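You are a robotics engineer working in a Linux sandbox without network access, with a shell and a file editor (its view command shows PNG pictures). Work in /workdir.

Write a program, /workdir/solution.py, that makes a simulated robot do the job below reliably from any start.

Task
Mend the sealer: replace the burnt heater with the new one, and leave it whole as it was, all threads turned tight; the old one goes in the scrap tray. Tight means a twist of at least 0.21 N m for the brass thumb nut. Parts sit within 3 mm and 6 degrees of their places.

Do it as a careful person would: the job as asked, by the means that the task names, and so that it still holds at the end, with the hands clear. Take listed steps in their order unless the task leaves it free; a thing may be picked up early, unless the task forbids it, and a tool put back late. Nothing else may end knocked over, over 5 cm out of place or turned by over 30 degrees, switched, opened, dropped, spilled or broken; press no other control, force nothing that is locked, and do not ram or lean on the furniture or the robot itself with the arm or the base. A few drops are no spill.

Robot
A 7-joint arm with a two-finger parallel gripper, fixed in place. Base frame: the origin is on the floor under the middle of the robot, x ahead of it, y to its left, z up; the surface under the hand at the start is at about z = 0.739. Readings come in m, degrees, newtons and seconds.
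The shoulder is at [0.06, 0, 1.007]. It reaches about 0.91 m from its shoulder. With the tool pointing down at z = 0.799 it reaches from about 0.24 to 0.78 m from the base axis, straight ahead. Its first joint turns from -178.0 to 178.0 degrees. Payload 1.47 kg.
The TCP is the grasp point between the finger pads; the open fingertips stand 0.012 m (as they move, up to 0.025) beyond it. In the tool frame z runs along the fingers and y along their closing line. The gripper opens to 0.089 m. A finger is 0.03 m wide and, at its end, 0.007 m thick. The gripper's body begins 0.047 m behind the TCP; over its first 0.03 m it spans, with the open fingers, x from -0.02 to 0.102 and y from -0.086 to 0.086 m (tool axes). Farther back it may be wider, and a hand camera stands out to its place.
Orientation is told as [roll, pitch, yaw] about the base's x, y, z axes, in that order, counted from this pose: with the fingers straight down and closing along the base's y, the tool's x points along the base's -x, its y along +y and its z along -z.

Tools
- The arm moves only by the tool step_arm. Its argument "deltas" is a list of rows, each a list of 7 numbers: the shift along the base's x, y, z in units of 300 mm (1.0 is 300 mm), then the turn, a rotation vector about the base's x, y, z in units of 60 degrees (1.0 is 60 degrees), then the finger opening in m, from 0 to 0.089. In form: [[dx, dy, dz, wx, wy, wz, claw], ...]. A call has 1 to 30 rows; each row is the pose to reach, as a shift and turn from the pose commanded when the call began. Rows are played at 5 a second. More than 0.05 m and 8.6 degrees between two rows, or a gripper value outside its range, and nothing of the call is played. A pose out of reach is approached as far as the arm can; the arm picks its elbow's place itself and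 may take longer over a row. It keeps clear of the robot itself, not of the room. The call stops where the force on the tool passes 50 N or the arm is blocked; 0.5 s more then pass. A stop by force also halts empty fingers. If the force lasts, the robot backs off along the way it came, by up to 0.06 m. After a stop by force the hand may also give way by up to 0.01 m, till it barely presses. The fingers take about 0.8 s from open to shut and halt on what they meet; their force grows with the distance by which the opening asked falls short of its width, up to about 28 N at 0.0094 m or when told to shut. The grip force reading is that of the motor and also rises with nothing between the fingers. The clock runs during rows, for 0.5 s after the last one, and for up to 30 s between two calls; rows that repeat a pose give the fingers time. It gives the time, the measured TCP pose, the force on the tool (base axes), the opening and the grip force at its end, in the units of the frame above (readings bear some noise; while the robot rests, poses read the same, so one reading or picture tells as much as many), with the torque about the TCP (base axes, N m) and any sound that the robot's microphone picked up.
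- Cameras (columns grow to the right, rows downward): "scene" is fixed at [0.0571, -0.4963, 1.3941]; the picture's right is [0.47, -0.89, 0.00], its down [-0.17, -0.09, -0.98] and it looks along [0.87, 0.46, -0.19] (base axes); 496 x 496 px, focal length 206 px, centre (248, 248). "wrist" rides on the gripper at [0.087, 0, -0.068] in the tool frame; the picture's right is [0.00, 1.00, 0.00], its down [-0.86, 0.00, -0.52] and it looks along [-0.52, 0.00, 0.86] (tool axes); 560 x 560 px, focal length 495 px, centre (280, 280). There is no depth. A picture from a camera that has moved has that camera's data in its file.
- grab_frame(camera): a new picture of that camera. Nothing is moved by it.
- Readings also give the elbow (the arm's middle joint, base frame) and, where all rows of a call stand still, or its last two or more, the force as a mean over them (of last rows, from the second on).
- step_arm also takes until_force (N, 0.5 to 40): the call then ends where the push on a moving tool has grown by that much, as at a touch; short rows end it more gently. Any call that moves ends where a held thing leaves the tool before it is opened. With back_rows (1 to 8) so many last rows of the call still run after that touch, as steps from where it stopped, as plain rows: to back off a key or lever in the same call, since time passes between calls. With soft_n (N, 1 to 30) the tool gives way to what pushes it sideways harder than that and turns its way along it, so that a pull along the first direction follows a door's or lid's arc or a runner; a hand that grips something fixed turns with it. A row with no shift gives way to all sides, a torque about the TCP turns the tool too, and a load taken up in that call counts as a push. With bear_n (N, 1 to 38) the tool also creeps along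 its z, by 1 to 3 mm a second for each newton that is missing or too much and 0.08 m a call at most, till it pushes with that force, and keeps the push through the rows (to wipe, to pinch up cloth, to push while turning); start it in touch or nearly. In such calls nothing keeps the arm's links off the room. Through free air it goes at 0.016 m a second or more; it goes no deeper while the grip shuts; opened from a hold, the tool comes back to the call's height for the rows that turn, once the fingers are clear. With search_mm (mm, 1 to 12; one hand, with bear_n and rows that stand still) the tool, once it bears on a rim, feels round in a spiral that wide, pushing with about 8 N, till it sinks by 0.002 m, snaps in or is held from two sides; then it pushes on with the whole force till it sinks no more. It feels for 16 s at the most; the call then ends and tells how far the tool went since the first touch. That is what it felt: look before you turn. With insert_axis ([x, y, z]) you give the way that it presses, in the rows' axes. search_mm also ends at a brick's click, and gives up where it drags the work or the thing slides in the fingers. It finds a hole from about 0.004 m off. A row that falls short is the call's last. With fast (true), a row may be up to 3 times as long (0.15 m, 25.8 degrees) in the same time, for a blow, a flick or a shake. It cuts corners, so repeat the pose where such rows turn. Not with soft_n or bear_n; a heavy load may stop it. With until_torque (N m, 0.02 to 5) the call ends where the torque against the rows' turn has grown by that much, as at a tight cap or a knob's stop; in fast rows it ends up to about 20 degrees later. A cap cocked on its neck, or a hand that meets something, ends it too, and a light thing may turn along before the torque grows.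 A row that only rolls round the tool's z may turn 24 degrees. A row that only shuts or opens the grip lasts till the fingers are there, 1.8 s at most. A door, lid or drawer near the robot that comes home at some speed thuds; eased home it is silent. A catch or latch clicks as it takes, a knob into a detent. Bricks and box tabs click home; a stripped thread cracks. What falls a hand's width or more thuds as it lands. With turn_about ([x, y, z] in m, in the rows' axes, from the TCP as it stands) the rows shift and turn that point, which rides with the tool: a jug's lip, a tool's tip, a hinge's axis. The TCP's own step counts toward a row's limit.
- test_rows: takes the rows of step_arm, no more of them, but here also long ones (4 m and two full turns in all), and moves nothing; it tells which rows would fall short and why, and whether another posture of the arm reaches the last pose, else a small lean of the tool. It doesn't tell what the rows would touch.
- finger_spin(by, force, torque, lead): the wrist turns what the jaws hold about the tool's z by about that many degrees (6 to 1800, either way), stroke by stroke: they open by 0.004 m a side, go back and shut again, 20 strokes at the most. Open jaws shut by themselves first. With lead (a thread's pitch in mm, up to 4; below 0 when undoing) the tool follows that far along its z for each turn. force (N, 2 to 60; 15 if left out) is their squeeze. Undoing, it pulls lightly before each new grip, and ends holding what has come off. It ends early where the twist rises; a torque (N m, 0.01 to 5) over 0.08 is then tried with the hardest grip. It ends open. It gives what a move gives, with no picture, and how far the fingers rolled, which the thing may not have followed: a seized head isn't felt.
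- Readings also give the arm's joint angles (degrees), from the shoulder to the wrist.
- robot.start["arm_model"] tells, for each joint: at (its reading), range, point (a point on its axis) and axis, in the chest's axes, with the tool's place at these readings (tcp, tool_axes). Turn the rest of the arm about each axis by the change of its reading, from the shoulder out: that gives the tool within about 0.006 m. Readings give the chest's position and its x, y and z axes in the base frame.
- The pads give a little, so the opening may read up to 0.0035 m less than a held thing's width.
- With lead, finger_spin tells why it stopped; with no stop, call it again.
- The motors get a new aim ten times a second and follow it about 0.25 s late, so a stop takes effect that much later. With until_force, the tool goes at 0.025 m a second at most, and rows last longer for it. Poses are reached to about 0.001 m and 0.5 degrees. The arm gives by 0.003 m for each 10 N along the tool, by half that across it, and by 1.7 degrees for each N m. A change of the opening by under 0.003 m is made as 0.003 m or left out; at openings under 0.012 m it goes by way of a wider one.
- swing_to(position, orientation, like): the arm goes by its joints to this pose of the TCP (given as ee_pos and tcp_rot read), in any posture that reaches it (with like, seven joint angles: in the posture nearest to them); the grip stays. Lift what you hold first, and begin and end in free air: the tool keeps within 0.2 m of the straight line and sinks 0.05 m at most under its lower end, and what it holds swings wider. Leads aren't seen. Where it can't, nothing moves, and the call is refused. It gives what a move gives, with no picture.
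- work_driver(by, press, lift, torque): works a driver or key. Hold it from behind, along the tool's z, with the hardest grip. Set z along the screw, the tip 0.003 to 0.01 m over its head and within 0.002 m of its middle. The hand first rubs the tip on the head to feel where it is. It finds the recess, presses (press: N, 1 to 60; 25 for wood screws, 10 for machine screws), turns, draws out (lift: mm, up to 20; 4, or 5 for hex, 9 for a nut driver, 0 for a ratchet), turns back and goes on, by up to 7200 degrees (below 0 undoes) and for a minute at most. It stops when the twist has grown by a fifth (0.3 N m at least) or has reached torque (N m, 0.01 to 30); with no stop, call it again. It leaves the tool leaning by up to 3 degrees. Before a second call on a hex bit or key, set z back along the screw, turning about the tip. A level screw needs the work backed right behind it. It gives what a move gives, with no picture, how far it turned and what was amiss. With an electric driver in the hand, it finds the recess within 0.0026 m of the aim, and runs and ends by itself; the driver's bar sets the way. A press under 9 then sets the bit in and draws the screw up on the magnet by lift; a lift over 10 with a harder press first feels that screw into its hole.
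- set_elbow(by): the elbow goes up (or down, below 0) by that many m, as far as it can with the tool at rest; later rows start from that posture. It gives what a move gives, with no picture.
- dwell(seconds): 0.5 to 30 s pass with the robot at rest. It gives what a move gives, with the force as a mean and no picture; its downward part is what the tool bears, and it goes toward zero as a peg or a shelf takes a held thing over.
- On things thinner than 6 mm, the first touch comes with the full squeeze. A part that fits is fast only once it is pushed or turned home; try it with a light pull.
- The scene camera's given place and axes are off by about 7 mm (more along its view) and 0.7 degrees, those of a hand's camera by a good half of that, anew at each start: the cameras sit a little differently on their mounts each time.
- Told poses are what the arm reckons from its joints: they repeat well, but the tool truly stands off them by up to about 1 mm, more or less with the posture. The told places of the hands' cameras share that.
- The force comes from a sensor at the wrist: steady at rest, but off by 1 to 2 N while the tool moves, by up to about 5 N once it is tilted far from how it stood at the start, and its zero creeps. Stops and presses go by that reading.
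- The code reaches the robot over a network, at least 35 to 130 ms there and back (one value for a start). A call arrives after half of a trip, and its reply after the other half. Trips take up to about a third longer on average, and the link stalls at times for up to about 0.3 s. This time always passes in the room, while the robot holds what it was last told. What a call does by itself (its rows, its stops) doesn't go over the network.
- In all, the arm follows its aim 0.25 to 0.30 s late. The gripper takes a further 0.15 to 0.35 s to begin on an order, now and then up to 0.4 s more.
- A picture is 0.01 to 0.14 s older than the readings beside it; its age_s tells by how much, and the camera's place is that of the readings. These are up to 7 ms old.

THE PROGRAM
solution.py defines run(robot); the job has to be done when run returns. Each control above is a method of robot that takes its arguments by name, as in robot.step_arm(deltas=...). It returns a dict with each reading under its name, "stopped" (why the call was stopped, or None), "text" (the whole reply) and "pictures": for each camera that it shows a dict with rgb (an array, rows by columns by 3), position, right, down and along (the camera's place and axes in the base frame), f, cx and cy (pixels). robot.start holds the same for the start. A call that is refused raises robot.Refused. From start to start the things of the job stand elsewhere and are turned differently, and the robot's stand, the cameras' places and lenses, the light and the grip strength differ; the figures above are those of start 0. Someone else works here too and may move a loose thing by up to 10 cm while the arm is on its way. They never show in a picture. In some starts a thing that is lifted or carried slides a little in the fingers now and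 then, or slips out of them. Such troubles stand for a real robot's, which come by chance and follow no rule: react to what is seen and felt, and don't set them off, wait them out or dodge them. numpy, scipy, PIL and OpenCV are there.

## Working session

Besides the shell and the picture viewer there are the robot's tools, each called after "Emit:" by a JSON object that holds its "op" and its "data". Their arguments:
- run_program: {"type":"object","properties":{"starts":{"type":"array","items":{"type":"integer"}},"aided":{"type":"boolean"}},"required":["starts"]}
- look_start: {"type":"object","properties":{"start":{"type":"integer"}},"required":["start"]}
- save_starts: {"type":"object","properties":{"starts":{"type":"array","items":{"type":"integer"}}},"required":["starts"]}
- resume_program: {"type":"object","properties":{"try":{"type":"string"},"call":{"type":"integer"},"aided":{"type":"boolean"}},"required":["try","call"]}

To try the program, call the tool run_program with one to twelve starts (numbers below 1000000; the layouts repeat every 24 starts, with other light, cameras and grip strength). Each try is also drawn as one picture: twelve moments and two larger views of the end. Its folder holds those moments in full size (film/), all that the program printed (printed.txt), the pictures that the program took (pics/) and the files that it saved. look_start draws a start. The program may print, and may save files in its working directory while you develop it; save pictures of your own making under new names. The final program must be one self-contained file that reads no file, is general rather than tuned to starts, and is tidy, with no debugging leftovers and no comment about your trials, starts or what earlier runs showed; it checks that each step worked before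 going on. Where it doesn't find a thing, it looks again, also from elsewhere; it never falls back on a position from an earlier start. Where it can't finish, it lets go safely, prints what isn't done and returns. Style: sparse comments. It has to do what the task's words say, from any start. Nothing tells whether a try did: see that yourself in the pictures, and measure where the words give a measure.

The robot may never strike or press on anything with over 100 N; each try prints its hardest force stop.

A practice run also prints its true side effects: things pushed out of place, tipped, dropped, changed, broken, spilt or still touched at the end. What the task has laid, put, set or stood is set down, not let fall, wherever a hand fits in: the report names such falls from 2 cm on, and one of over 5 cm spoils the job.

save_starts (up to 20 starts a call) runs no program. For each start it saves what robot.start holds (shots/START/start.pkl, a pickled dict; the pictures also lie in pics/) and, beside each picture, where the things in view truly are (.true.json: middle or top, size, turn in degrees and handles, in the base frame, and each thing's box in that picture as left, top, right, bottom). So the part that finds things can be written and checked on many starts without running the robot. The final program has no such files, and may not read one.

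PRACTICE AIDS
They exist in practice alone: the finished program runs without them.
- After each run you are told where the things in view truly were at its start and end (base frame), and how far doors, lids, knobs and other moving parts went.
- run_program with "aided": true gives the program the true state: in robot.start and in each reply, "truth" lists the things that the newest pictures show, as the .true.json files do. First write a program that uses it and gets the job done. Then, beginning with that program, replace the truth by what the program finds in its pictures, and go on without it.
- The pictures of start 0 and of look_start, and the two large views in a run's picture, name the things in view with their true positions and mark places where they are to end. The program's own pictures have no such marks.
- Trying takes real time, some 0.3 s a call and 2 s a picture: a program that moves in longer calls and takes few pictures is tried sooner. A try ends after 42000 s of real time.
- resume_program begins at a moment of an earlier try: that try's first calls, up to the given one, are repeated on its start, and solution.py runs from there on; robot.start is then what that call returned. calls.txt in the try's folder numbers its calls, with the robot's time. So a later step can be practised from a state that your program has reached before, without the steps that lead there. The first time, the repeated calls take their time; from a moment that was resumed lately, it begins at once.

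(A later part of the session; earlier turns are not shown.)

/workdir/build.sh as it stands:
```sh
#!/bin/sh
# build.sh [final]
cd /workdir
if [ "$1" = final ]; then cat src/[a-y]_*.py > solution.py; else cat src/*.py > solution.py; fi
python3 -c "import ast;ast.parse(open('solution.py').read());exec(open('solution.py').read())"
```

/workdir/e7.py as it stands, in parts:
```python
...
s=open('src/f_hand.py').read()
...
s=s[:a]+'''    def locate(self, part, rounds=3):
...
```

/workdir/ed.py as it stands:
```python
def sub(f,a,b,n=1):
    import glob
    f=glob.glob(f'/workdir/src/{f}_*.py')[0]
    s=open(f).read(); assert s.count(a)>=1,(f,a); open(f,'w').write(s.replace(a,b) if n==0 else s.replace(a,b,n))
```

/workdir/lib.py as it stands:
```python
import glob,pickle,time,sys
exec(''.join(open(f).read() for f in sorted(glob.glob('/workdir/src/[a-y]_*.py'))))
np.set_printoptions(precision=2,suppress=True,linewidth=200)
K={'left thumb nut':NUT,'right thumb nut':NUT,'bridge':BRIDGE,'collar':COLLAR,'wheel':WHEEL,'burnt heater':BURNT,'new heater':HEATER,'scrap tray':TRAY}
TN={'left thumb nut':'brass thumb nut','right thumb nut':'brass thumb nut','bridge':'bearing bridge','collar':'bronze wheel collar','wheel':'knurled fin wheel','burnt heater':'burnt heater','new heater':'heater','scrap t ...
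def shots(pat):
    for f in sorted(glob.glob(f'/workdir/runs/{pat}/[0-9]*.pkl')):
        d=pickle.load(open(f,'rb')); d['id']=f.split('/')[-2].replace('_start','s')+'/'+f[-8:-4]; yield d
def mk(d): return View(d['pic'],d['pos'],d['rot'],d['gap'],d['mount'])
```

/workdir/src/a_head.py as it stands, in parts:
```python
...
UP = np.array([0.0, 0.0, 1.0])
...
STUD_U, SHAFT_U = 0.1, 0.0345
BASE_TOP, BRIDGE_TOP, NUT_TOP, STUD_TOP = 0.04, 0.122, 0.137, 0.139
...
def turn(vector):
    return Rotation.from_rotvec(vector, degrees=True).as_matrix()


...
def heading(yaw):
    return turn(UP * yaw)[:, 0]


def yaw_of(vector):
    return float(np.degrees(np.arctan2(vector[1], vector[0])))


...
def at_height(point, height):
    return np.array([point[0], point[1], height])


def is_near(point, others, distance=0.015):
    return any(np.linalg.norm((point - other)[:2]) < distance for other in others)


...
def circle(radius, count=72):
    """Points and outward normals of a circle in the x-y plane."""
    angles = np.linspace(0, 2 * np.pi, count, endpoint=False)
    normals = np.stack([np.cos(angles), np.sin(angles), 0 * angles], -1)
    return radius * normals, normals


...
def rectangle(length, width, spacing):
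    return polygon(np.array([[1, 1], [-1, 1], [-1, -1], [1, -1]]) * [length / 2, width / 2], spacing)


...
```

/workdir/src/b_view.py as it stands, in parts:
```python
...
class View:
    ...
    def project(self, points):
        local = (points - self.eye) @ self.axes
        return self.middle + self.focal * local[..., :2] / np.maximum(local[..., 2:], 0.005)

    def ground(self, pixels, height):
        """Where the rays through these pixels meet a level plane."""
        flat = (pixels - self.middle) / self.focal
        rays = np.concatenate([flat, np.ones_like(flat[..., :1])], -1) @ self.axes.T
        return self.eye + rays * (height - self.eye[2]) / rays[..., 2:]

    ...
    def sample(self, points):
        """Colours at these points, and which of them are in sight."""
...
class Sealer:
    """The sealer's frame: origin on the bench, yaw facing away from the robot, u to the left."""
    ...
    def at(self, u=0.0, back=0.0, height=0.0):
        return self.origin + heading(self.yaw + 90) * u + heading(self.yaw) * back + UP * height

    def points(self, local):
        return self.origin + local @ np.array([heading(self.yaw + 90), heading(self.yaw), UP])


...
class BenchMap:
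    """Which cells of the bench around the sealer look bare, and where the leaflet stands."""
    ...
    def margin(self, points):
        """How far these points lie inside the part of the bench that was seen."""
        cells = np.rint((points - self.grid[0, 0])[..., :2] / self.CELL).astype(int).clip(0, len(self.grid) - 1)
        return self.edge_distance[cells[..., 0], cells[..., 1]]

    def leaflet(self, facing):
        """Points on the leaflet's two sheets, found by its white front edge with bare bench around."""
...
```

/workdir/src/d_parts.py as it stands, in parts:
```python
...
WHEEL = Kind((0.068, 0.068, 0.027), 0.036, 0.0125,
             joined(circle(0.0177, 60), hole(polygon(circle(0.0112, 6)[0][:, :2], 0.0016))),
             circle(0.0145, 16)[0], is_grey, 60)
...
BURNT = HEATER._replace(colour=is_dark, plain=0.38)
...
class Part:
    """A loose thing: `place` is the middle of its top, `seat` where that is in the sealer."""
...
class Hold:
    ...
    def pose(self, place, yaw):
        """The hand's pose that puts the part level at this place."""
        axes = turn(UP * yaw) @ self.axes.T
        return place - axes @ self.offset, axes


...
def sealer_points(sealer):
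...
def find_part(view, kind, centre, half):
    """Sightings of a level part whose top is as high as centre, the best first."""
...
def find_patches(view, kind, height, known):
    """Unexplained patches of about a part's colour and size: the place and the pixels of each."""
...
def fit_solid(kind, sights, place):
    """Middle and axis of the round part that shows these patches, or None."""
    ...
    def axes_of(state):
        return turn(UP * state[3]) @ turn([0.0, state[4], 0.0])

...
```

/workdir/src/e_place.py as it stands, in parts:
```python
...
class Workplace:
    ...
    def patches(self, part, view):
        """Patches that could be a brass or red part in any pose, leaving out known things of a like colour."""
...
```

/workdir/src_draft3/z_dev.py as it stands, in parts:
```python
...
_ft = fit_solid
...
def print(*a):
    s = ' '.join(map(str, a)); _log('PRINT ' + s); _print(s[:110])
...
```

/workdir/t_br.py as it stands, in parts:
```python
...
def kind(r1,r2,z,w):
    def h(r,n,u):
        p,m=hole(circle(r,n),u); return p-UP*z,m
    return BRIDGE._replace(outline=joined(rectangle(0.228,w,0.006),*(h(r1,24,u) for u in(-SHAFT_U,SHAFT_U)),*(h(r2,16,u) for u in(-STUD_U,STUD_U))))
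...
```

View /workdir/pics/m1.png

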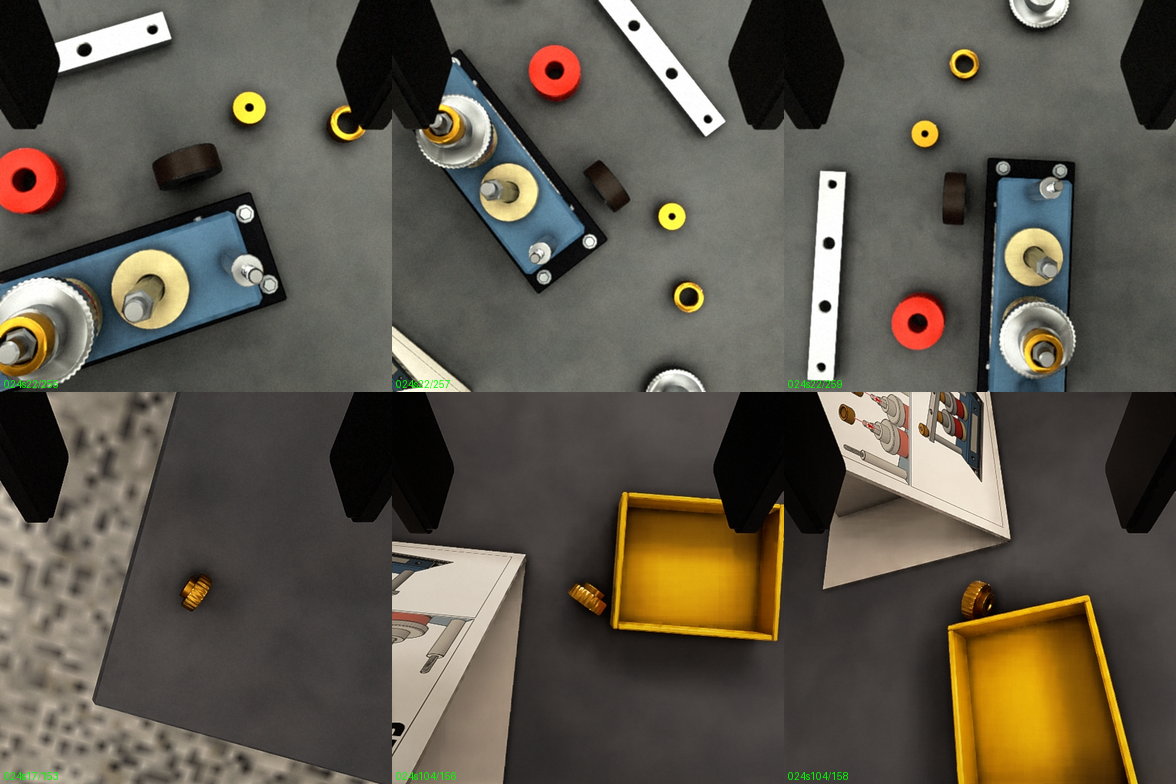

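```bash
cd /workdir && cat > t1.py <<'E'
from lib import *
class W(Workplace):
    def __init__(s,d,bench):
        s.sealer=Sealer(*d['sealer']); s.bench=bench; s.hold=None
        s.leaflet=bench.leaflet(s.sealer.yaw) if not hasattr(bench,'lf') else bench.lf; bench.lf=s.leaflet
        s.fixtures=[sealer_points(s.sealer),s.leaflet]; s.parts=[]
        for n,(pl,y,f) in d['parts'].items():
            p=Part(n,K[n],pl,y,1.0,True); p.fitted=f; p.lost=pl is None; s.parts.append(p)
def bench_of(run):
    ds=list(shots(run)); vs=[d for d in ds if d['where'].startswith('prepare.sweep')]
    last=next(d for d in ds if d['parts'])
    for d in vs: d['mount']=last['mount']
    return BenchMap([mk(d) for d in vs],Sealer(*last['sealer'])),ds
if __name__=='__main__':
    import os
    for run in sorted(glob.glob('runs/02[1-3]*')):
        run=os.path.basename(run)
        try: b,ds=bench_of(run)
        except StopIteration: continue
        d=[d for d in ds if d['parts']][-1]; d0=next(d for d in ds if d['parts'] and d['parts']['new heater'][0] is not None)
        on=b.grid[b.edge_distance>0]; r=np.hypot(on[:,0],on[:,1])
        print(run, 'tray %.2f heater %.2f rmin %.2f'%(b.margin(d['parts']['scrap tray'][0]), b.margin(d0['parts']['new heater'][0]), r.min()),end=' | ')
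E
python3 t1.py
```

```text
021_start100 tray 0.23 heater 0.30 rmin 0.23 | 021_start102 tray 0.25 heater 0.40 rmin 0.29 | 021_start103 tray 0.20 heater 0.36 rmin 0.30 | 021_start104 tray 0.20 heater 0.25 rmin 0.27 | 021_start105 tray 0.24 heater 0.34 rmin 0.30 | 021_start107 tray 0.30 heater 0.24 rmin 0.30 | 021_start110 tray 0.32 heater 0.23 rmin 0.30 | 021_start112 tray 0.28 heater 0.32 rmin 0.30 | 021_start96 tray 0.25 heater 0.39 rmin 0.30 | 021_start97 tray 0.22 heater 0.25 rmin 0.27 | 021_start98 tray 0.21 heater 0.26 rmin 0.31 | 021_start99 tray 0.24 heater 0.32 rmin 0.30 | 022_start101 tray 0.33 heater 0.26 rmin 0.32 | 022_start106 tray 0.20 heater 0.37 rmin 0.28 | 022_start108 tray 0.21 heater 0.24 rmin 0.32 | 022_start109 tray 0.34 heater 0.28 rmin 0.33 | 022_start111 tray 0.34 heater 0.24 rmin 0.32 | 022_start113 tray 0.26 heater 0.20 rmin 0.27 | 022_start114 tray 0.20 heater 0.24 rmin 0.28 | 022_start115 tray 0.24 heater 0.20 rmin 0.28 | 022_start116 tray 0.21 heater 0.34 rmin 0.29 | 022_start118 tray 0.25 heater 0.25 rmin 0.31 | 022_start119 tray 0.20 heater 0.37 rmin 0.29 | 023_start117 tray 0.20 heater 0.23 rmin 0.29 | 023_start120 tray 0.21 heater 0.38 rmin 0.27 | 023_start121 tray 0.22 heater 0.25 rmin 0.28 | 023_start122 tray 0.21 heater 0.26 rmin 0.31 | 023_start123 tray 0.24 heater 0.35 rmin 0.25 | 023_start124 tray 0.23 heater 0.27 rmin 0.25 | 023_start125 tray 0.33 heater 0.26 rmin 0.31 | 023_start126 tray 0.24 heater 0.40 rmin 0.27 | 023_start127 tray 0.28 heater 0.30 rmin 0.30 | 023_start128 tray 0.20 heater 0.25 rmin 0.27 | 023_start129 tray 0.24 heater 0.34 rmin 0.30 | 023_start130 tray 0.20 heater 0.38 rmin 0.27 | 
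```

```bash
cd /workdir && cat > t2.py <<'E'
from t1 import *
for run,lo,hi,name in (('024_start22',250,310,'burnt heater'),('024_start113',250,320,'burnt heater'),('024_start9',0,5000,'wheel')):
    b,ds=bench_of(run); n=0
    for d in ds:
        k=int(d['id'].split('/')[1])
        if not (lo<=k<=hi and d['part']==name and 'search' in d['where']): continue
        n+=1
        if n>27: break
        w=W(d,b); p=next(p for p in w.parts if p.name==name); p.lost=True; v=mk(d); S=w.sealer
        M=np.array([heading(S.yaw+90),heading(S.yaw),UP])
        c=v.ground(v.middle,S.origin[2]+p.kind.size[2])
        f=[(round(x.score,2),np.round(M@(x.place-S.origin)*1000)[:2],round(b.margin(x.place),2),round(np.hypot(*x.place[:2]),2)) for x in find_part(v,p.kind,c,0.65*np.linalg.norm(c-v.eye)) if x.score>p.kind.plain]
        pa=[np.round(M@(pl-S.origin)*1000)[:2] for pl,_ in w.patches(p,v)] if name!='wheel' else []
        if f or pa: print(d['id'],f,'PATCH',pa)
E
python3 t2.py | sed 's/np.float64//g; s/array//g'
```

```text
024s22/0255 [] PATCH [([-24., -92.])]
024s22/0257 [] PATCH [([283., -10.]), ([-26., -90.])]
024s22/0259 [] PATCH [([-34.,  52.]), ([-26., -90.]), ([284.,  -9.])]
024s22/0263 [((0.47), ([-162., -143.]), (0.23), (0.66))] PATCH []
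024s22/0266 [] PATCH [([-45., -84.]), ([  14., -369.])]
024s22/0269 [] PATCH [([287.,  11.])]
024s22/0281 [] PATCH [([1292., -435.])]
024s22/0285 [((0.41), ([ 335., -847.]), (0.0), (0.2))] PATCH []
024s22/0288 [((0.42), ([ 334., -845.]), (0.0), (0.2)), ((0.38), ([ 319., -850.]), (0.0), (0.2))] PATCH [([ 686., -388.])]
024s22/0297 [] PATCH [([351., -19.])]
024s22/0303 [] PATCH [([-38., -83.]), ([285.,  -7.])]
024s22/0306 [((0.41), ([ 75., -81.]), (0.3), (0.61))] PATCH [([-73.,  54.])]
024s22/0309 [((0.41), ([-163., -146.]), (0.23), (0.66))] PATCH [([-170., -162.])]
024s113/0266 [] PATCH [([  95., -141.]), ([ 202., -165.])]
024s113/0268 [((0.42), ([220.,  -1.]), (0.37), (0.64))] PATCH [([ 203., -169.]), ([  97., -147.]), ([ -17., -144.])]
024s113/0270 [((0.44), ([219.,  -0.]), (0.37), (0.64))] PATCH [([ 102., -146.]), ([ 209., -164.])]
024s113/0274 [] PATCH [([-237., -177.])]
024s113/0277 [] PATCH [([-93.,  15.]), ([  54., -176.])]
024s113/0280 [] PATCH [([  62., -165.]), ([ 188., -184.])]
024s113/0283 [((0.6), ([223.,   4.]), (0.38), (0.64))] PATCH [([ 216., -165.])]
024s113/0286 [] PATCH [([ 244., -172.])]
024s113/0292 [] PATCH [([1245., -288.])]
024s113/0299 [((0.4), ([ 464., -737.]), (0.0), (0.21))] PATCH []
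024s113/0305 [((0.46), ([228.,  -1.]), (0.37), (0.64))] PATCH [([ 253., -181.])]
024s113/0308 [((0.6), ([222.,  -1.]), (0.37), (0.64))] PATCH [([ -14., -143.]), ([ 235., -169.])]
024s113/0311 [((0.51), ([218.,   1.]), (0.37), (0.64))] PATCH [([ 195., -179.])]
024s113/0314 [] PATCH [([23., 58.]), ([ 183., -193.])]
024s113/0317 [((0.38), ([-231.,  -70.]), (0.31), (0.77))] PATCH [([  55., -181.])]
024s9/0696 [((0.52), ([ 899., -710.]), (0.0), (0.71))] PATCH []
024s9/0699 [((0.52), ([ 910., -860.]), (0.0), (0.74))] PATCH []
024s9/0725 [((0.51), ([ 910., -860.]), (0.0), (0.74))] PATCH []
024s9/0728 [((0.53), ([ 898., -710.]), (0.0), (0.7))] PATCH []
024s9/0759 [((0.52), ([ 910., -860.]), (0.0), (0.74))] PATCH []
024s9/0762 [((0.51), ([ 899., -710.]), (0.0), (0.71))] PATCH []
```

```bash
cd /workdir && cat > t3.py <<'E'
from t1 import *
import os
for run in sorted(glob.glob('runs/02[1-3]*')):
    run=os.path.basename(run); ds=list(shots(run))
    fr=[d for d in ds if 'measure_sealer' in d['where']]
    last=next((d for d in ds if d['parts']),None)
    if not last: continue
    d=fr[0]; d['mount']=last['mount']; v=mk(d); S=Sealer(*last['sealer'])
    wall=np.concatenate([circle(0.0275,36)[0][22:33]+[SHAFT_U,0,h] for h in (.054,.056,.058)])
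    c=v.sample(S.points(wall))[0]
    h=[d for d in ds if d['held'] and d['held'][0]=='burnt heater'][-1]; v2=mk(h); pl=h['pos']+h['rot']@h['held'][1]
    c2=v2.sample(pl+circle(.019,30)[0])[0]
    print(run[9:],np.median(c,0).round(),np.median(c2,0).round(),int(np.median(v.rgb)),end=' | ')
E
python3 t3.py
```

```text
100 [7. 4. 4.] [13. 11. 10.] 81 | 102 [6. 5. 3.] [19. 17. 16.] 81 | 103 [5. 3. 2.] [15. 14. 14.] 50 | 104 [11.  6.  5.] [19. 15. 14.] 67 | 105 [11.  7.  5.] [18. 16. 15.] 71 | 107 [10.  6.  4.] [27. 24. 22.] 72 | 110 [8. 6. 4.] [42. 40. 40.] 83 | 112 [10.  6.  4.] [20. 18. 16.] 83 | 96 [14.  9.  7.] [19. 17. 16.] 89 | 97 [13.  7.  7.] [17. 15. 13.] 82 | 98 [8. 6. 4.] [19. 18. 18.] 84 | 99 [5. 3. 2.] [13. 11. 10.] 56 | 101 [5. 3. 2.] [10.  8.  6.] 42 | 106 [7. 5. 4.] [17. 14. 13.] 70 | 108 [10.  6.  4.] [19. 16. 15.] 71 | 109 [6. 4. 3.] [18. 15. 13.] 66 | 111 [14.  7.  6.] [39. 37. 36.] 90 | 113 [7. 5. 4.] [20. 18. 18.] 81 | 114 [6. 3. 3.] [11. 10.  9.] 61 | 115 [8. 5. 5.] [22. 18. 15.] 78 | 116 [11.  7.  5.] [19. 17. 15.] 77 | 118 [6. 3. 4.] [6. 4. 5.] 67 | 119 [8. 5. 5.] [18. 15. 14.] 67 | 117 [8. 5. 4.] [16. 14. 13.] 84 | 120 [5. 4. 3.] [18. 17. 18.] 58 | 121 [12.  8.  6.] [14. 12. 12.] 90 | 122 [8. 6. 4.] [20. 18. 17.] 72 | 123 [11.  8.  6.] [24. 23. 21.] 85 | 124 [8. 6. 5.] [16. 15. 14.] 69 | 125 [9. 5. 4.] [19. 17. 14.] 75 | 126 [8. 5. 4.] [19. 16. 14.] 76 | 127 [7. 4. 4.] [14. 12.  8.] 77 | 128 [8. 6. 5.] [16. 14. 13.] 78 | 129 [11.  7.  5.] [22. 18. 14.] 79 | 130 [9. 6. 5.] [22. 19. 19.] 85 | 
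```

```bash
cd /workdir && cp -r src src_draft4 && python3 - <<'E'
from ed import sub
sub('d','''    mask = (tinted | warm) & (np.abs(view.rgb - level).max(-1) > 0.4 * level)
''','''    mask = (tinted | warm) & (np.abs(view.rgb - level).max(-1) > (0.62 if kind is BURNT else 0.4) * level)
''')
sub('e','''        """Patches that could be a brass or red part in any pose, leaving out known things of a like colour."""
''','''        """Patches that could be a coloured or black part in any pose, leaving out known things of a like colour."""
''')
sub('e','''        found = find_patches(''','''        if part.kind is BURNT:
            known.append(self.sealer.points(rectangle(0.285, 0.108, 0.008)[0]))
        found = find_patches(''')
E
python3 t2.py | sed 's/np.float64//g; s/array//g' | grep -v 'PATCH \[\]'; cat > t4.py <<'E'
from t1 import *
b,ds=bench_of('024_start22'); sights=[]
for d in ds:
    if int(d['id'].split('/')[1]) in (255,257,259):
        w=W(d,b); p=next(p for p in w.parts if p.name=='burnt heater'); p.lost=True; v=mk(d); S=w.sealer
        for pl,px in w.patches(p,v):
            if np.linalg.norm(pl-S.at(.09,-.082,.02))<.035: sights.append((v,px)); place=pl
M=np.array([heading(S.yaw+90),heading(S.yaw),UP]); r=fit_solid(BURNT,sights,place); print(len(sights),r and (M@(r[0]-S.origin)*1000,M@r[1]))
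E
python3 t4.py
```

```text
024s22/0255 [] PATCH [([ 88., -80.])]
024s22/0257 [] PATCH [([281.,  -6.]), ([ 88., -81.])]
024s22/0259 [] PATCH [([ 89., -79.]), ([281.,  -9.])]
024s22/0266 [] PATCH [([ 87., -82.])]
024s22/0269 [] PATCH [([ 89., -81.])]
024s22/0281 [] PATCH [([1292., -435.])]
024s22/0300 [] PATCH [([ 90., -81.])]
024s22/0303 [] PATCH [([ 88., -79.])]
024s22/0306 [((0.41), ([ 75., -81.]), (0.3), (0.61))] PATCH [([ 87., -81.])]
024s113/0266 [] PATCH [([ 203., -164.])]
024s113/0268 [((0.42), ([220.,  -1.]), (0.37), (0.64))] PATCH [([ 204., -168.])]
024s113/0292 [] PATCH [([1245., -288.])]
3 (array([ 89.21, -82.01,  17.72]), array([0.03, 0.98, 0.21]))
```

```bash
cd /workdir && cat >> t4.py <<'E'
from PIL import Image
T=[]
for v,px in sights:
    im=(v.rgb*1.8).clip(0,255).astype(np.uint8); m=np.zeros(im.shape[:2],bool); m[px[:,1],px[:,0]]=1
    im[m&~ndimage.binary_erosion(m)]=(0,255,0); c=px.mean(0).astype(int)
    T.append(cv2.resize(im[c[1]-75:c[1]+75,c[0]-75:c[0]+75],None,fx=2,fy=2,interpolation=0))
Image.fromarray(np.hstack(T)).save('pics/m2.png')
E
python3 t4.py
```

```text
3 (array([ 89.21, -82.01,  17.72]), array([0.03, 0.98, 0.21]))
```

View /workdir/pics/m2.png

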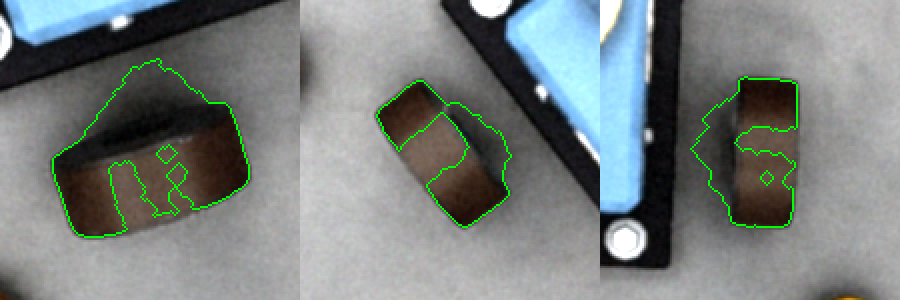

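```bash
cd /workdir && python3 - <<'E'
from ed import sub
sub('d','''    level, tinted = np.median(view.rgb), kind.colour(view.rgb)
    warm = view.rgb[..., 0] > 1.5 * view.rgb[..., 2] + 2
    mask = (tinted | warm) & (np.abs(view.rgb - level).max(-1) > (0.62 if kind is BURNT else 0.4) * level)
''','''    level, red, blue = np.median(view.rgb), view.rgb[..., 0], view.rgb[..., 2]
    tinted = kind.colour(view.rgb)
    if kind is BURNT:
        tinted &= (red > 1.2 * blue + 2) | (red < 0.2 * level)
    mask = (tinted | (red > 1.5 * blue + 2)) & (np.abs(view.rgb - level).max(-1) > 0.4 * level)
''')
sub('e','if self.bench.margin(place) > 0]','if self.bench.margin(place) > 0.01]')
sub('e','''                score = found.score - 0.1 * doubts - 0.4 * is_near(found.place, others) - 0.25 * hidden[row, column]
''','''                unlikely = hidden[row, column] or self.bench.margin(found.place) < 0.01
                score = found.score - 0.1 * doubts - 0.4 * is_near(found.place, others) - 0.25 * unlikely
''')
sub('e','''            if reach < 0.005 or roll > 165 or wrist_too_low:
''','''            if reach < 0.005 or np.hypot(*tcp[:2]) < 0.26 or roll > 165 or wrist_too_low:
''')
sub('f','''        elif part.kind.colour in (is_brass, is_red):
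''','''        elif part.kind is not WHEEL:
''')
sub('f','''        for yaw in yaw_of(axis) + np.arange(0, 360, 15 if abs(axis[2]) > 0.97 else 90):
''','''        for spin in range(0, 360, 15):
            yaw, oblique = yaw_of(axis) + spin, spin % 90 > 0 and abs(axis[2]) < 0.97
''')
sub('f','''12 * (1 - abs(upright)) + (upright < 0)
''','''12 * (1 - abs(upright)) + (upright < 0) + 18 * oblique
''')
E
python3 t4.py;  python3 t2.py | sed 's/np.float64//g; s/array//g' | grep -v 'PATCH \[\]'; cat harness/drop.py
```

```text
3 (array([ 89.67, -85.21,  12.81]), array([ 0.01,  1.  , -0.01]))
024s22/0255 [] PATCH [([ 90., -84.])]
024s22/0257 [] PATCH [([ 89., -85.])]
024s22/0259 [] PATCH [([ 89., -84.])]
024s22/0266 [] PATCH [([ 91., -85.])]
024s22/0269 [] PATCH [([ 86., -84.])]
024s22/0300 [] PATCH [([ 85., -85.])]
024s22/0303 [] PATCH [([ 89., -85.])]
024s22/0306 [((0.41), ([ 75., -81.]), (0.3), (0.61))] PATCH [([ 92., -81.])]
024s113/0266 [] PATCH [([ 204., -163.])]

# ---- harness: let a part fall, then get it back ----
_TN={'left thumb nut':'brass thumb nut','right thumb nut':'brass thumb nut','bridge':'bearing bridge','collar':'bronze wheel collar','wheel':'knurled fin wheel','burnt heater':'burnt heater','new heater':'heater'}
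def _truth(job, part, tag):
    S = job.sealer; M = np.array([heading(S.yaw + 90), heading(S.yaw), UP])
    for cam in ('scene', 'wrist'):
        r = job.arm.robot.grab_frame(camera=cam)
        ts = [t for t in r.get('truth') or [] if t['name'] == _TN[part.name] and t['centre'][2] < S.origin[2] + 0.055]
        if ts: break
    _log(f'TRUTH {tag} {part.name} ' + str([(np.round(M @ (t['centre'] - S.origin) * 1000).tolist(), t['tilt']) for t in ts]))
    return ts
def _run(robot):
    job = Repair(robot); arm = job.arm
    job.attempt(job.prepare, tries=3)
    rng = np.random.default_rng(int(abs(job.sealer.origin[0]) * 1e6))
    out = []
    def get(part):
        if job.hold: job.lay_aside()
        if part.lost: job.find_again(part)
        job.take(part, {0: 0.0})
    def drop(part, lo, hi):
        get(part)
        job.rise(0.09)
        arm.travel(arm.aim, turn(heading(hand_yaw(arm.aim_axes)) * rng.uniform(20, 50)) @ arm.aim_axes if part.kind is BRIDGE else hand_axes(hand_yaw(arm.aim_axes), rng.uniform(lo, hi) + 30 * (part.kind is BURNT)), rest=1)
        job.rise(rng.uniform(0.1, 0.16))
        part.place, part.lost, job.hold = job.held_place(), True, None
        arm.jaws(0.08); robot.dwell(seconds=3)
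    for step in job.steps()[:NSTEPS]:
        job.attempt(*step[1:])
    if NSTEPS == 5: job.attempt(job.remove, job.old)
    for name in ORDER:
        part = [p for p in job.parts if p.name == name][0]
        if part.lost: continue
        try:
            job.attempt(drop, part, *TILT, tries=3)
            out.append(name[:6] + str([t['tilt'] for t in _truth(job, part, 'fell')]))
            job.attempt(get, part, tries=3)
            out[-1] += str([t['tilt'] for t in _truth(job, part, 'held')])
            job.attempt(job.remove, part)
        except Failure as e:
            out.append(str(e))
    _print(*out)
```

```bash
cd /workdir && python3 - <<'E'
from ed import sub
sub('d','''def fit_solid(kind, sights, place):''','''def fit_solid(kind, sights, place, bench):''')
sub('d','''    def axes_of(state):
        return turn(UP * state[3]) @ turn([0.0, state[4], 0.0])

    def misfit(state):
        points = state[:3] + body @ axes_of(state).T
        return np.concatenate([(view.project(points) @ directions).max(0) - extent
''','''    def pose(state):
        axes = turn(UP * state[3]) @ turn([0.0, state[4], 0.0])
        return at_height(state, max(state[2], bench - (body @ axes[2]).min())), axes

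    def misfit(state):
        middle, axes = pose(state)
        return np.concatenate([(view.project(middle + body @ axes.T) @ directions).max(0) - extent
''')
sub('d','''    return (best.x[:3], axes_of(best.x)[:, 2]) if np.median(np.abs(best.fun)) < 2.5 else None
''','''    middle, axes = pose(best.x)
    return (middle, axes[:, 2]) if np.median(np.abs(best.fun)) < 2.5 else None
''')
sub('d','''[*place, yaw, tilt], loss="soft_l1", x_scale=[0.001] * 3 + [4, 4], max_nfev=30)''','''[*start, yaw, tilt], loss="soft_l1", x_scale=[0.001] * 3 + [4, 4], max_nfev=30)''')
sub('d','''    fits = [least_squares(misfit, [*start''','''    start = at_height(place, bench + radius + 0.004)
    fits = [least_squares(misfit, [*start''')
sub('e','fit_solid(part.kind, sights, place)','fit_solid(part.kind, sights, place, self.sealer.origin[2])')
sub('z','''def fit_solid(kind, sights, place):
    r = _ft(kind, sights, place)''','''def fit_solid(kind, sights, place, bench):
    r = _ft(kind, sights, place, bench)''')
sub('g','''sealer.at(u, 0, NUT_TOP), yaw, studs)''','''sealer.at(u, 0, NUT_TOP), sealer.yaw - 90, studs)''')
E
sed -i 's/fit_solid(BURNT,sights,place)/fit_solid(BURNT,sights,place,S.origin[2])/' t4.py; python3 t4.py; ./build.sh
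```

```text
3 (array([ 89.45, -82.67,  27.87]), array([-0.  ,  1.  , -0.03]))
```

```bash
cd /workdir && ./build.sh && cat harness/drop.py >> solution.py && echo "NSTEPS=5; ORDER=['burnt heater']*3; TILT=(15,30)" >> solution.py
```

```text
(no output)
```

Emit:
{"op": "run_program", "data": {"starts": [22,1,103,101,110,7], "aided": true}}

```text
start 22: the program ran to its end; ended at 704 s after 363 calls; force stops 0; side effects: fin burnt was dropped, not set down; picture: runs/025_start22/film.png
truly, at the start (base frame, m): insulating washer middle [0.467, -0.525, 0.776], turned -122.0 degrees; insulating washer middle [0.43, -0.584, 0.776], turned -122.0 degrees; heater middle [0.326, -0.532, 0.742], turned 154.0 degrees; heater middle [0.43, -0.584, 0.792], turned -122.0 degrees; knurled fin wheel middle [0.467, -0.525, 0.817], turned -122.0 degrees; knurled fin wheel middle [0.43, -0.584, 0.817], turned -122.0 degrees; bronze wheel collar middle [0.467, -0.525, 0.836], turned -122.0 degrees; bronze wheel collar middle [0.43, -0.584, 0.836], turned -122.0 degrees; bearing bridge middle [0.448, -0.555, 0.848], turned -122.0 degrees; brass thumb nut middle [0.501, -0.47, 0.861], turned -122.0 degrees; brass thumb nut middle [0.396, -0.64, 0.861], turned -122.0 degrees; burnt heater middle [0.467, -0.525, 0.792], turned -122.0 degrees; scrap tray top [0.799, -0.348, 0.735], turned -122.0 degrees
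truly, at the end (base frame, m): insulating washer middle [0.466, -0.525, 0.776], turned -122.0 degrees; heater middle [0.326, -0.532, 0.742], turned 154.0 degrees; knurled fin wheel middle [0.582, -0.261, 0.745], turned -122.0 degrees; knurled fin wheel middle [0.43, -0.584, 0.817], turned -122.0 degrees; bronze wheel collar middle [0.24, -0.473, 0.737], turned -122.0 degrees; bronze wheel collar middle [0.43, -0.584, 0.836], turned -122.0 degrees; bearing bridge middle [0.385, -0.352, 0.736], turned -122.0 degrees; brass thumb nut middle [0.564, -0.367, 0.739], turned -87.0 degrees; brass thumb nut middle [0.261, -0.627, 0.739], turned 44.0 degrees; burnt heater middle [0.187, -0.558, 0.742], turned -111.0 degrees; scrap tray top [0.799, -0.348, 0.735], turned -122.0 degrees
Trying again: the burnt heater is not where it was
burnt [0][0] burnt [0][0] burnt [0][0]

start 1: the program ran to its end; ended at 676 s after 362 calls; force stops 0; side effects: none; picture: runs/025_start1/film.png
truly, at the start (base frame, m): insulating washer middle [0.654, -0.172, 0.794], turned -86.0 degrees; insulating washer middle [0.658, -0.241, 0.794], turned -86.0 degrees; heater middle [0.537, -0.164, 0.76], turned -85.0 degrees; heater middle [0.658, -0.241, 0.81], turned -86.0 degrees; knurled fin wheel middle [0.654, -0.172, 0.835], turned -86.0 degrees; knurled fin wheel middle [0.658, -0.241, 0.835], turned -86.0 degrees; bearing bridge middle [0.656, -0.207, 0.866], turned -86.0 degrees; brass thumb nut middle [0.65, -0.107, 0.879], turned -86.0 degrees; brass thumb nut middle [0.662, -0.307, 0.879], turned -86.0 degrees; burnt heater middle [0.654, -0.172, 0.81], turned -86.0 degrees; scrap tray top [0.824, 0.164, 0.753], turned -86.0 degrees
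truly, at the end (base frame, m): 
Trying again: the burnt heater is not where it was
burnt [0][0] burnt [163][180] burnt [][180]

start 103: the program ran to its end; ended at 557 s after 332 calls; force stops 0; side effects: none; picture: runs/025_start103/film.png
truly, at the start (base frame, m): insulating washer middle [0.665, 0.225, 0.794], turned -54.0 degrees; insulating washer middle [0.705, 0.169, 0.794], turned -54.0 degrees; heater middle [0.503, 0.439, 0.76], turned 42.0 degrees; heater middle [0.705, 0.169, 0.81], turned -54.0 degrees; knurled fin wheel middle [0.665, 0.225, 0.835], turned -54.0 degrees; knurled fin wheel middle [0.705, 0.169, 0.835], turned -54.0 degrees; bearing bridge middle [0.685, 0.197, 0.866], turned -54.0 degrees; brass thumb nut middle [0.626, 0.278, 0.879], turned -54.0 degrees; brass thumb nut middle [0.744, 0.116, 0.879], turned -54.0 degrees; burnt heater middle [0.664, 0.225, 0.81], turned -54.0 degrees; scrap tray top [0.625, 0.6, 0.753], turned -54.0 degrees
truly, at the end (base frame, m): 
Trying again: the burnt heater was not gripped
burnt [0][0] burnt [][180] burnt [180][180]

start 101: the program ran to its end; ended at 672 s after 349 calls; force stops 0; side effects: none; picture: runs/025_start101/film.png
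truly, at the start (base frame, m): insulating washer middle [0.669, 0.274, 0.788], turned -45.0 degrees; insulating washer middle [0.718, 0.226, 0.788], turned -45.0 degrees; heater middle [0.563, 0.244, 0.754], turned -91.0 degrees; heater middle [0.718, 0.226, 0.804], turned -45.0 degrees; knurled fin wheel middle [0.669, 0.274, 0.829], turned -45.0 degrees; knurled fin wheel middle [0.718, 0.226, 0.829], turned -45.0 degrees; bronze wheel collar middle [0.669, 0.274, 0.848], turned -45.0 degrees; bronze wheel collar middle [0.718, 0.226, 0.848], turned -45.0 degrees; bearing bridge middle [0.694, 0.25, 0.86], turned -45.0 degrees; brass thumb nut middle [0.622, 0.32, 0.873], turned -45.0 degrees; brass thumb nut middle [0.765, 0.18, 0.873], turned -45.0 degrees; burnt heater middle [0.669, 0.274, 0.804], turned -45.0 degrees; scrap tray top [0.497, 0.41, 0.747], turned -170.0 degrees; scrap tray middle [0.497, 0.41, 0.758], turned -170.0 degrees
truly, at the end (base frame, m): insulating washer middle [0.669, 0.274, 0.788], turned -45.0 degrees; insulating washer middle [0.718, 0.226, 0.788], turned -45.0 degrees; heater middle [0.563, 0.244, 0.754], turned -91.0 degrees; heater middle [0.718, 0.226, 0.804], turned -45.0 degrees; knurled fin wheel middle [0.368, 0.318, 0.757], turned -45.0 degrees; knurled fin wheel middle [0.718, 0.226, 0.829], turned -45.0 degrees; bronze wheel collar middle [0.581, 0.137, 0.749], turned -45.0 degrees; bronze wheel collar middle [0.718, 0.226, 0.848], turned -45.0 degrees; bearing bridge middle [0.496, 0.107, 0.748], turned -45.0 degrees; brass thumb nut middle [0.454, 0.262, 0.751], turned -6.0 degrees; brass thumb nut middle [0.653, 0.064, 0.751], turned 61.0 degrees; burnt heater middle [0.667, -0.034, 0.754], turned -8.0 degrees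; scrap tray top [0.497, 0.41, 0.747], turned -170.0 degrees; leaflet middle [0.854, 0.364, 0.876], turned -39.0 degrees
burnt [0][0] burnt [0][0] burnt [0][0]

start 110: the program ran to its end; ended at 650 s after 348 calls; force stops 0; side effects: none; picture: runs/025_start110/film.png
truly, at the start (base frame, m): insulating washer middle [0.713, 0.122, 0.787], turned -55.0 degrees; insulating washer middle [0.753, 0.065, 0.787], turned -55.0 degrees; heater middle [0.635, -0.001, 0.753], turned 98.0 degrees; heater middle [0.753, 0.065, 0.803], turned -55.0 degrees; knurled fin wheel middle [0.713, 0.122, 0.827], turned -55.0 degrees; knurled fin wheel middle [0.753, 0.065, 0.827], turned -55.0 degrees; bronze wheel collar middle [0.713, 0.122, 0.847], turned -55.0 degrees; bronze wheel collar middle [0.753, 0.065, 0.847], turned -55.0 degrees; bearing bridge middle [0.733, 0.093, 0.859], turned -55.0 degrees; brass thumb nut middle [0.676, 0.175, 0.871], turned -55.0 degrees; brass thumb nut middle [0.79, 0.011, 0.871], turned -55.0 degrees; burnt heater middle [0.713, 0.122, 0.803], turned -55.0 degrees; scrap tray top [0.551, 0.288, 0.746], turned 83.0 degrees; scrap tray middle [0.551, 0.288, 0.757], turned 83.0 degrees
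truly, at the end (base frame, m): insulating washer middle [0.713, 0.122, 0.787], turned -55.0 degrees; heater middle [0.635, -0.001, 0.753], turned 98.0 degrees; knurled fin wheel middle [0.402, 0.252, 0.755], turned -55.0 degrees; bronze wheel collar middle [0.572, 0.079, 0.748], turned -100.0 degrees; bearing bridge middle [0.484, 0.065, 0.747], turned -55.0 degrees; brass thumb nut middle [0.527, 0.144, 0.749], turned -14.0 degrees; brass thumb nut middle [0.672, -0.097, 0.749], turned 53.0 degrees; burnt heater middle [0.667, -0.197, 0.753], turned -64.0 degrees; scrap tray top [0.551, 0.288, 0.746], turned 83.0 degrees
burnt [0][0] burnt [0][0] burnt [0][0]

start 7: the program ran to its end; ended at 628 s after 324 calls; force stops 0; side effects: none; picture: runs/025_start7/film.png
truly, at the start (base frame, m): insulating washer middle [0.629, -0.311, 0.779], turned -99.0 degrees; insulating washer middle [0.618, -0.379, 0.779], turned -99.0 degrees; heater middle [0.666, -0.046, 0.745], turned -3.0 degrees; heater middle [0.618, -0.379, 0.795], turned -99.0 degrees; knurled fin wheel middle [0.629, -0.311, 0.82], turned -99.0 degrees; knurled fin wheel middle [0.618, -0.379, 0.82], turned -99.0 degrees; bronze wheel collar middle [0.629, -0.311, 0.839], turned -99.0 degrees; bronze wheel collar middle [0.618, -0.379, 0.839], turned -99.0 degrees; bearing bridge middle [0.623, -0.345, 0.851], turned -99.0 degrees; brass thumb nut middle [0.639, -0.247, 0.864], turned -99.0 degrees; brass thumb nut middle [0.608, -0.444, 0.864], turned -99.0 degrees; burnt heater middle [0.629, -0.311, 0.795], turned -99.0 degrees; scrap tray top [0.866, -0.019, 0.738], turned -99.0 degrees
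truly, at the end (base frame, m): insulating washer middle [0.629, -0.311, 0.779], turned -99.0 degrees; insulating washer middle [0.618, -0.379, 0.779], turned -99.0 degrees; heater middle [0.666, -0.046, 0.745], turned -3.0 degrees; knurled fin wheel middle [0.462, -0.078, 0.748], turned -99.0 degrees; knurled fin wheel middle [0.618, -0.379, 0.82], turned -99.0 degrees; bronze wheel collar middle [0.581, -0.096, 0.74], turned -99.0 degrees; bronze wheel collar middle [0.618, -0.379, 0.839], turned -99.0 degrees; bearing bridge middle [0.445, -0.317, 0.739], turned -99.0 degrees; brass thumb nut middle [0.53, -0.168, 0.742], turned -63.0 degrees; brass thumb nut middle [0.48, -0.485, 0.742], turned 36.0 degrees; burnt heater middle [0.392, -0.531, 0.745], turned -95.0 degrees; scrap tray top [0.866, -0.019, 0.738], turned -99.0 degrees
burnt [0][0] burnt [0][0] burnt [0][0]
```

```bash
cd /workdir && grep -h 'TILTED\|TRUTH\|PRINT' runs/025_start{22,1,103}/log.txt | cut -c1-150; ./build.sh
```

```text
TRUTH fell burnt heater [([-191.0, -217.0, 11.0], 0)]
PRINT Trying again: the burnt heater is not where it was
TRUTH held burnt heater [([-263.0, -196.0, 41.0], 0)]
TRUTH fell burnt heater [([-187.0, -216.0, 11.0], 0)]
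   TILTED 2 at [-187. -218.   22.] None
TRUTH held burnt heater [([-139.0, -220.0, 42.0], 0)]
TRUTH fell burnt heater [([-198.0, -212.0, 11.0], 0)]
TRUTH held burnt heater [([-198.0, -213.0, 41.0], 0)]
TRUTH fell burnt heater [([165.0, -214.0, 10.0], 0)]
TRUTH held burnt heater [([165.0, -214.0, 40.0], 0)]
TRUTH fell burnt heater [([109.0, -241.0, 18.0], 163)]
   TILTED 3 at [ 115. -217.   20.] None
PRINT Trying again: the burnt heater is not where it was
   TILTED 2 at [ 103. -223.   20.] None
   TILTED 2 at [ 111. -245.   22.] None
TRUTH held burnt heater [([214.0, -202.0, 41.0], 180)]
TRUTH fell burnt heater []
TRUTH held burnt heater [([149.0, -221.0, 41.0], 180)]
TRUTH fell burnt heater [([-288.0, -185.0, 11.0], 0)]
PRINT Trying again: the burnt heater was not gripped
TRUTH held burnt heater [([-216.0, -181.0, 41.0], 0)]
TRUTH fell burnt heater []
TRUTH held burnt heater [([-352.0, -208.0, 41.0], 180)]
TRUTH fell burnt heater [([-271.0, -203.0, 11.0], 180)]
TRUTH held burnt heater [([-271.0, -203.0, 41.0], 180)]
```

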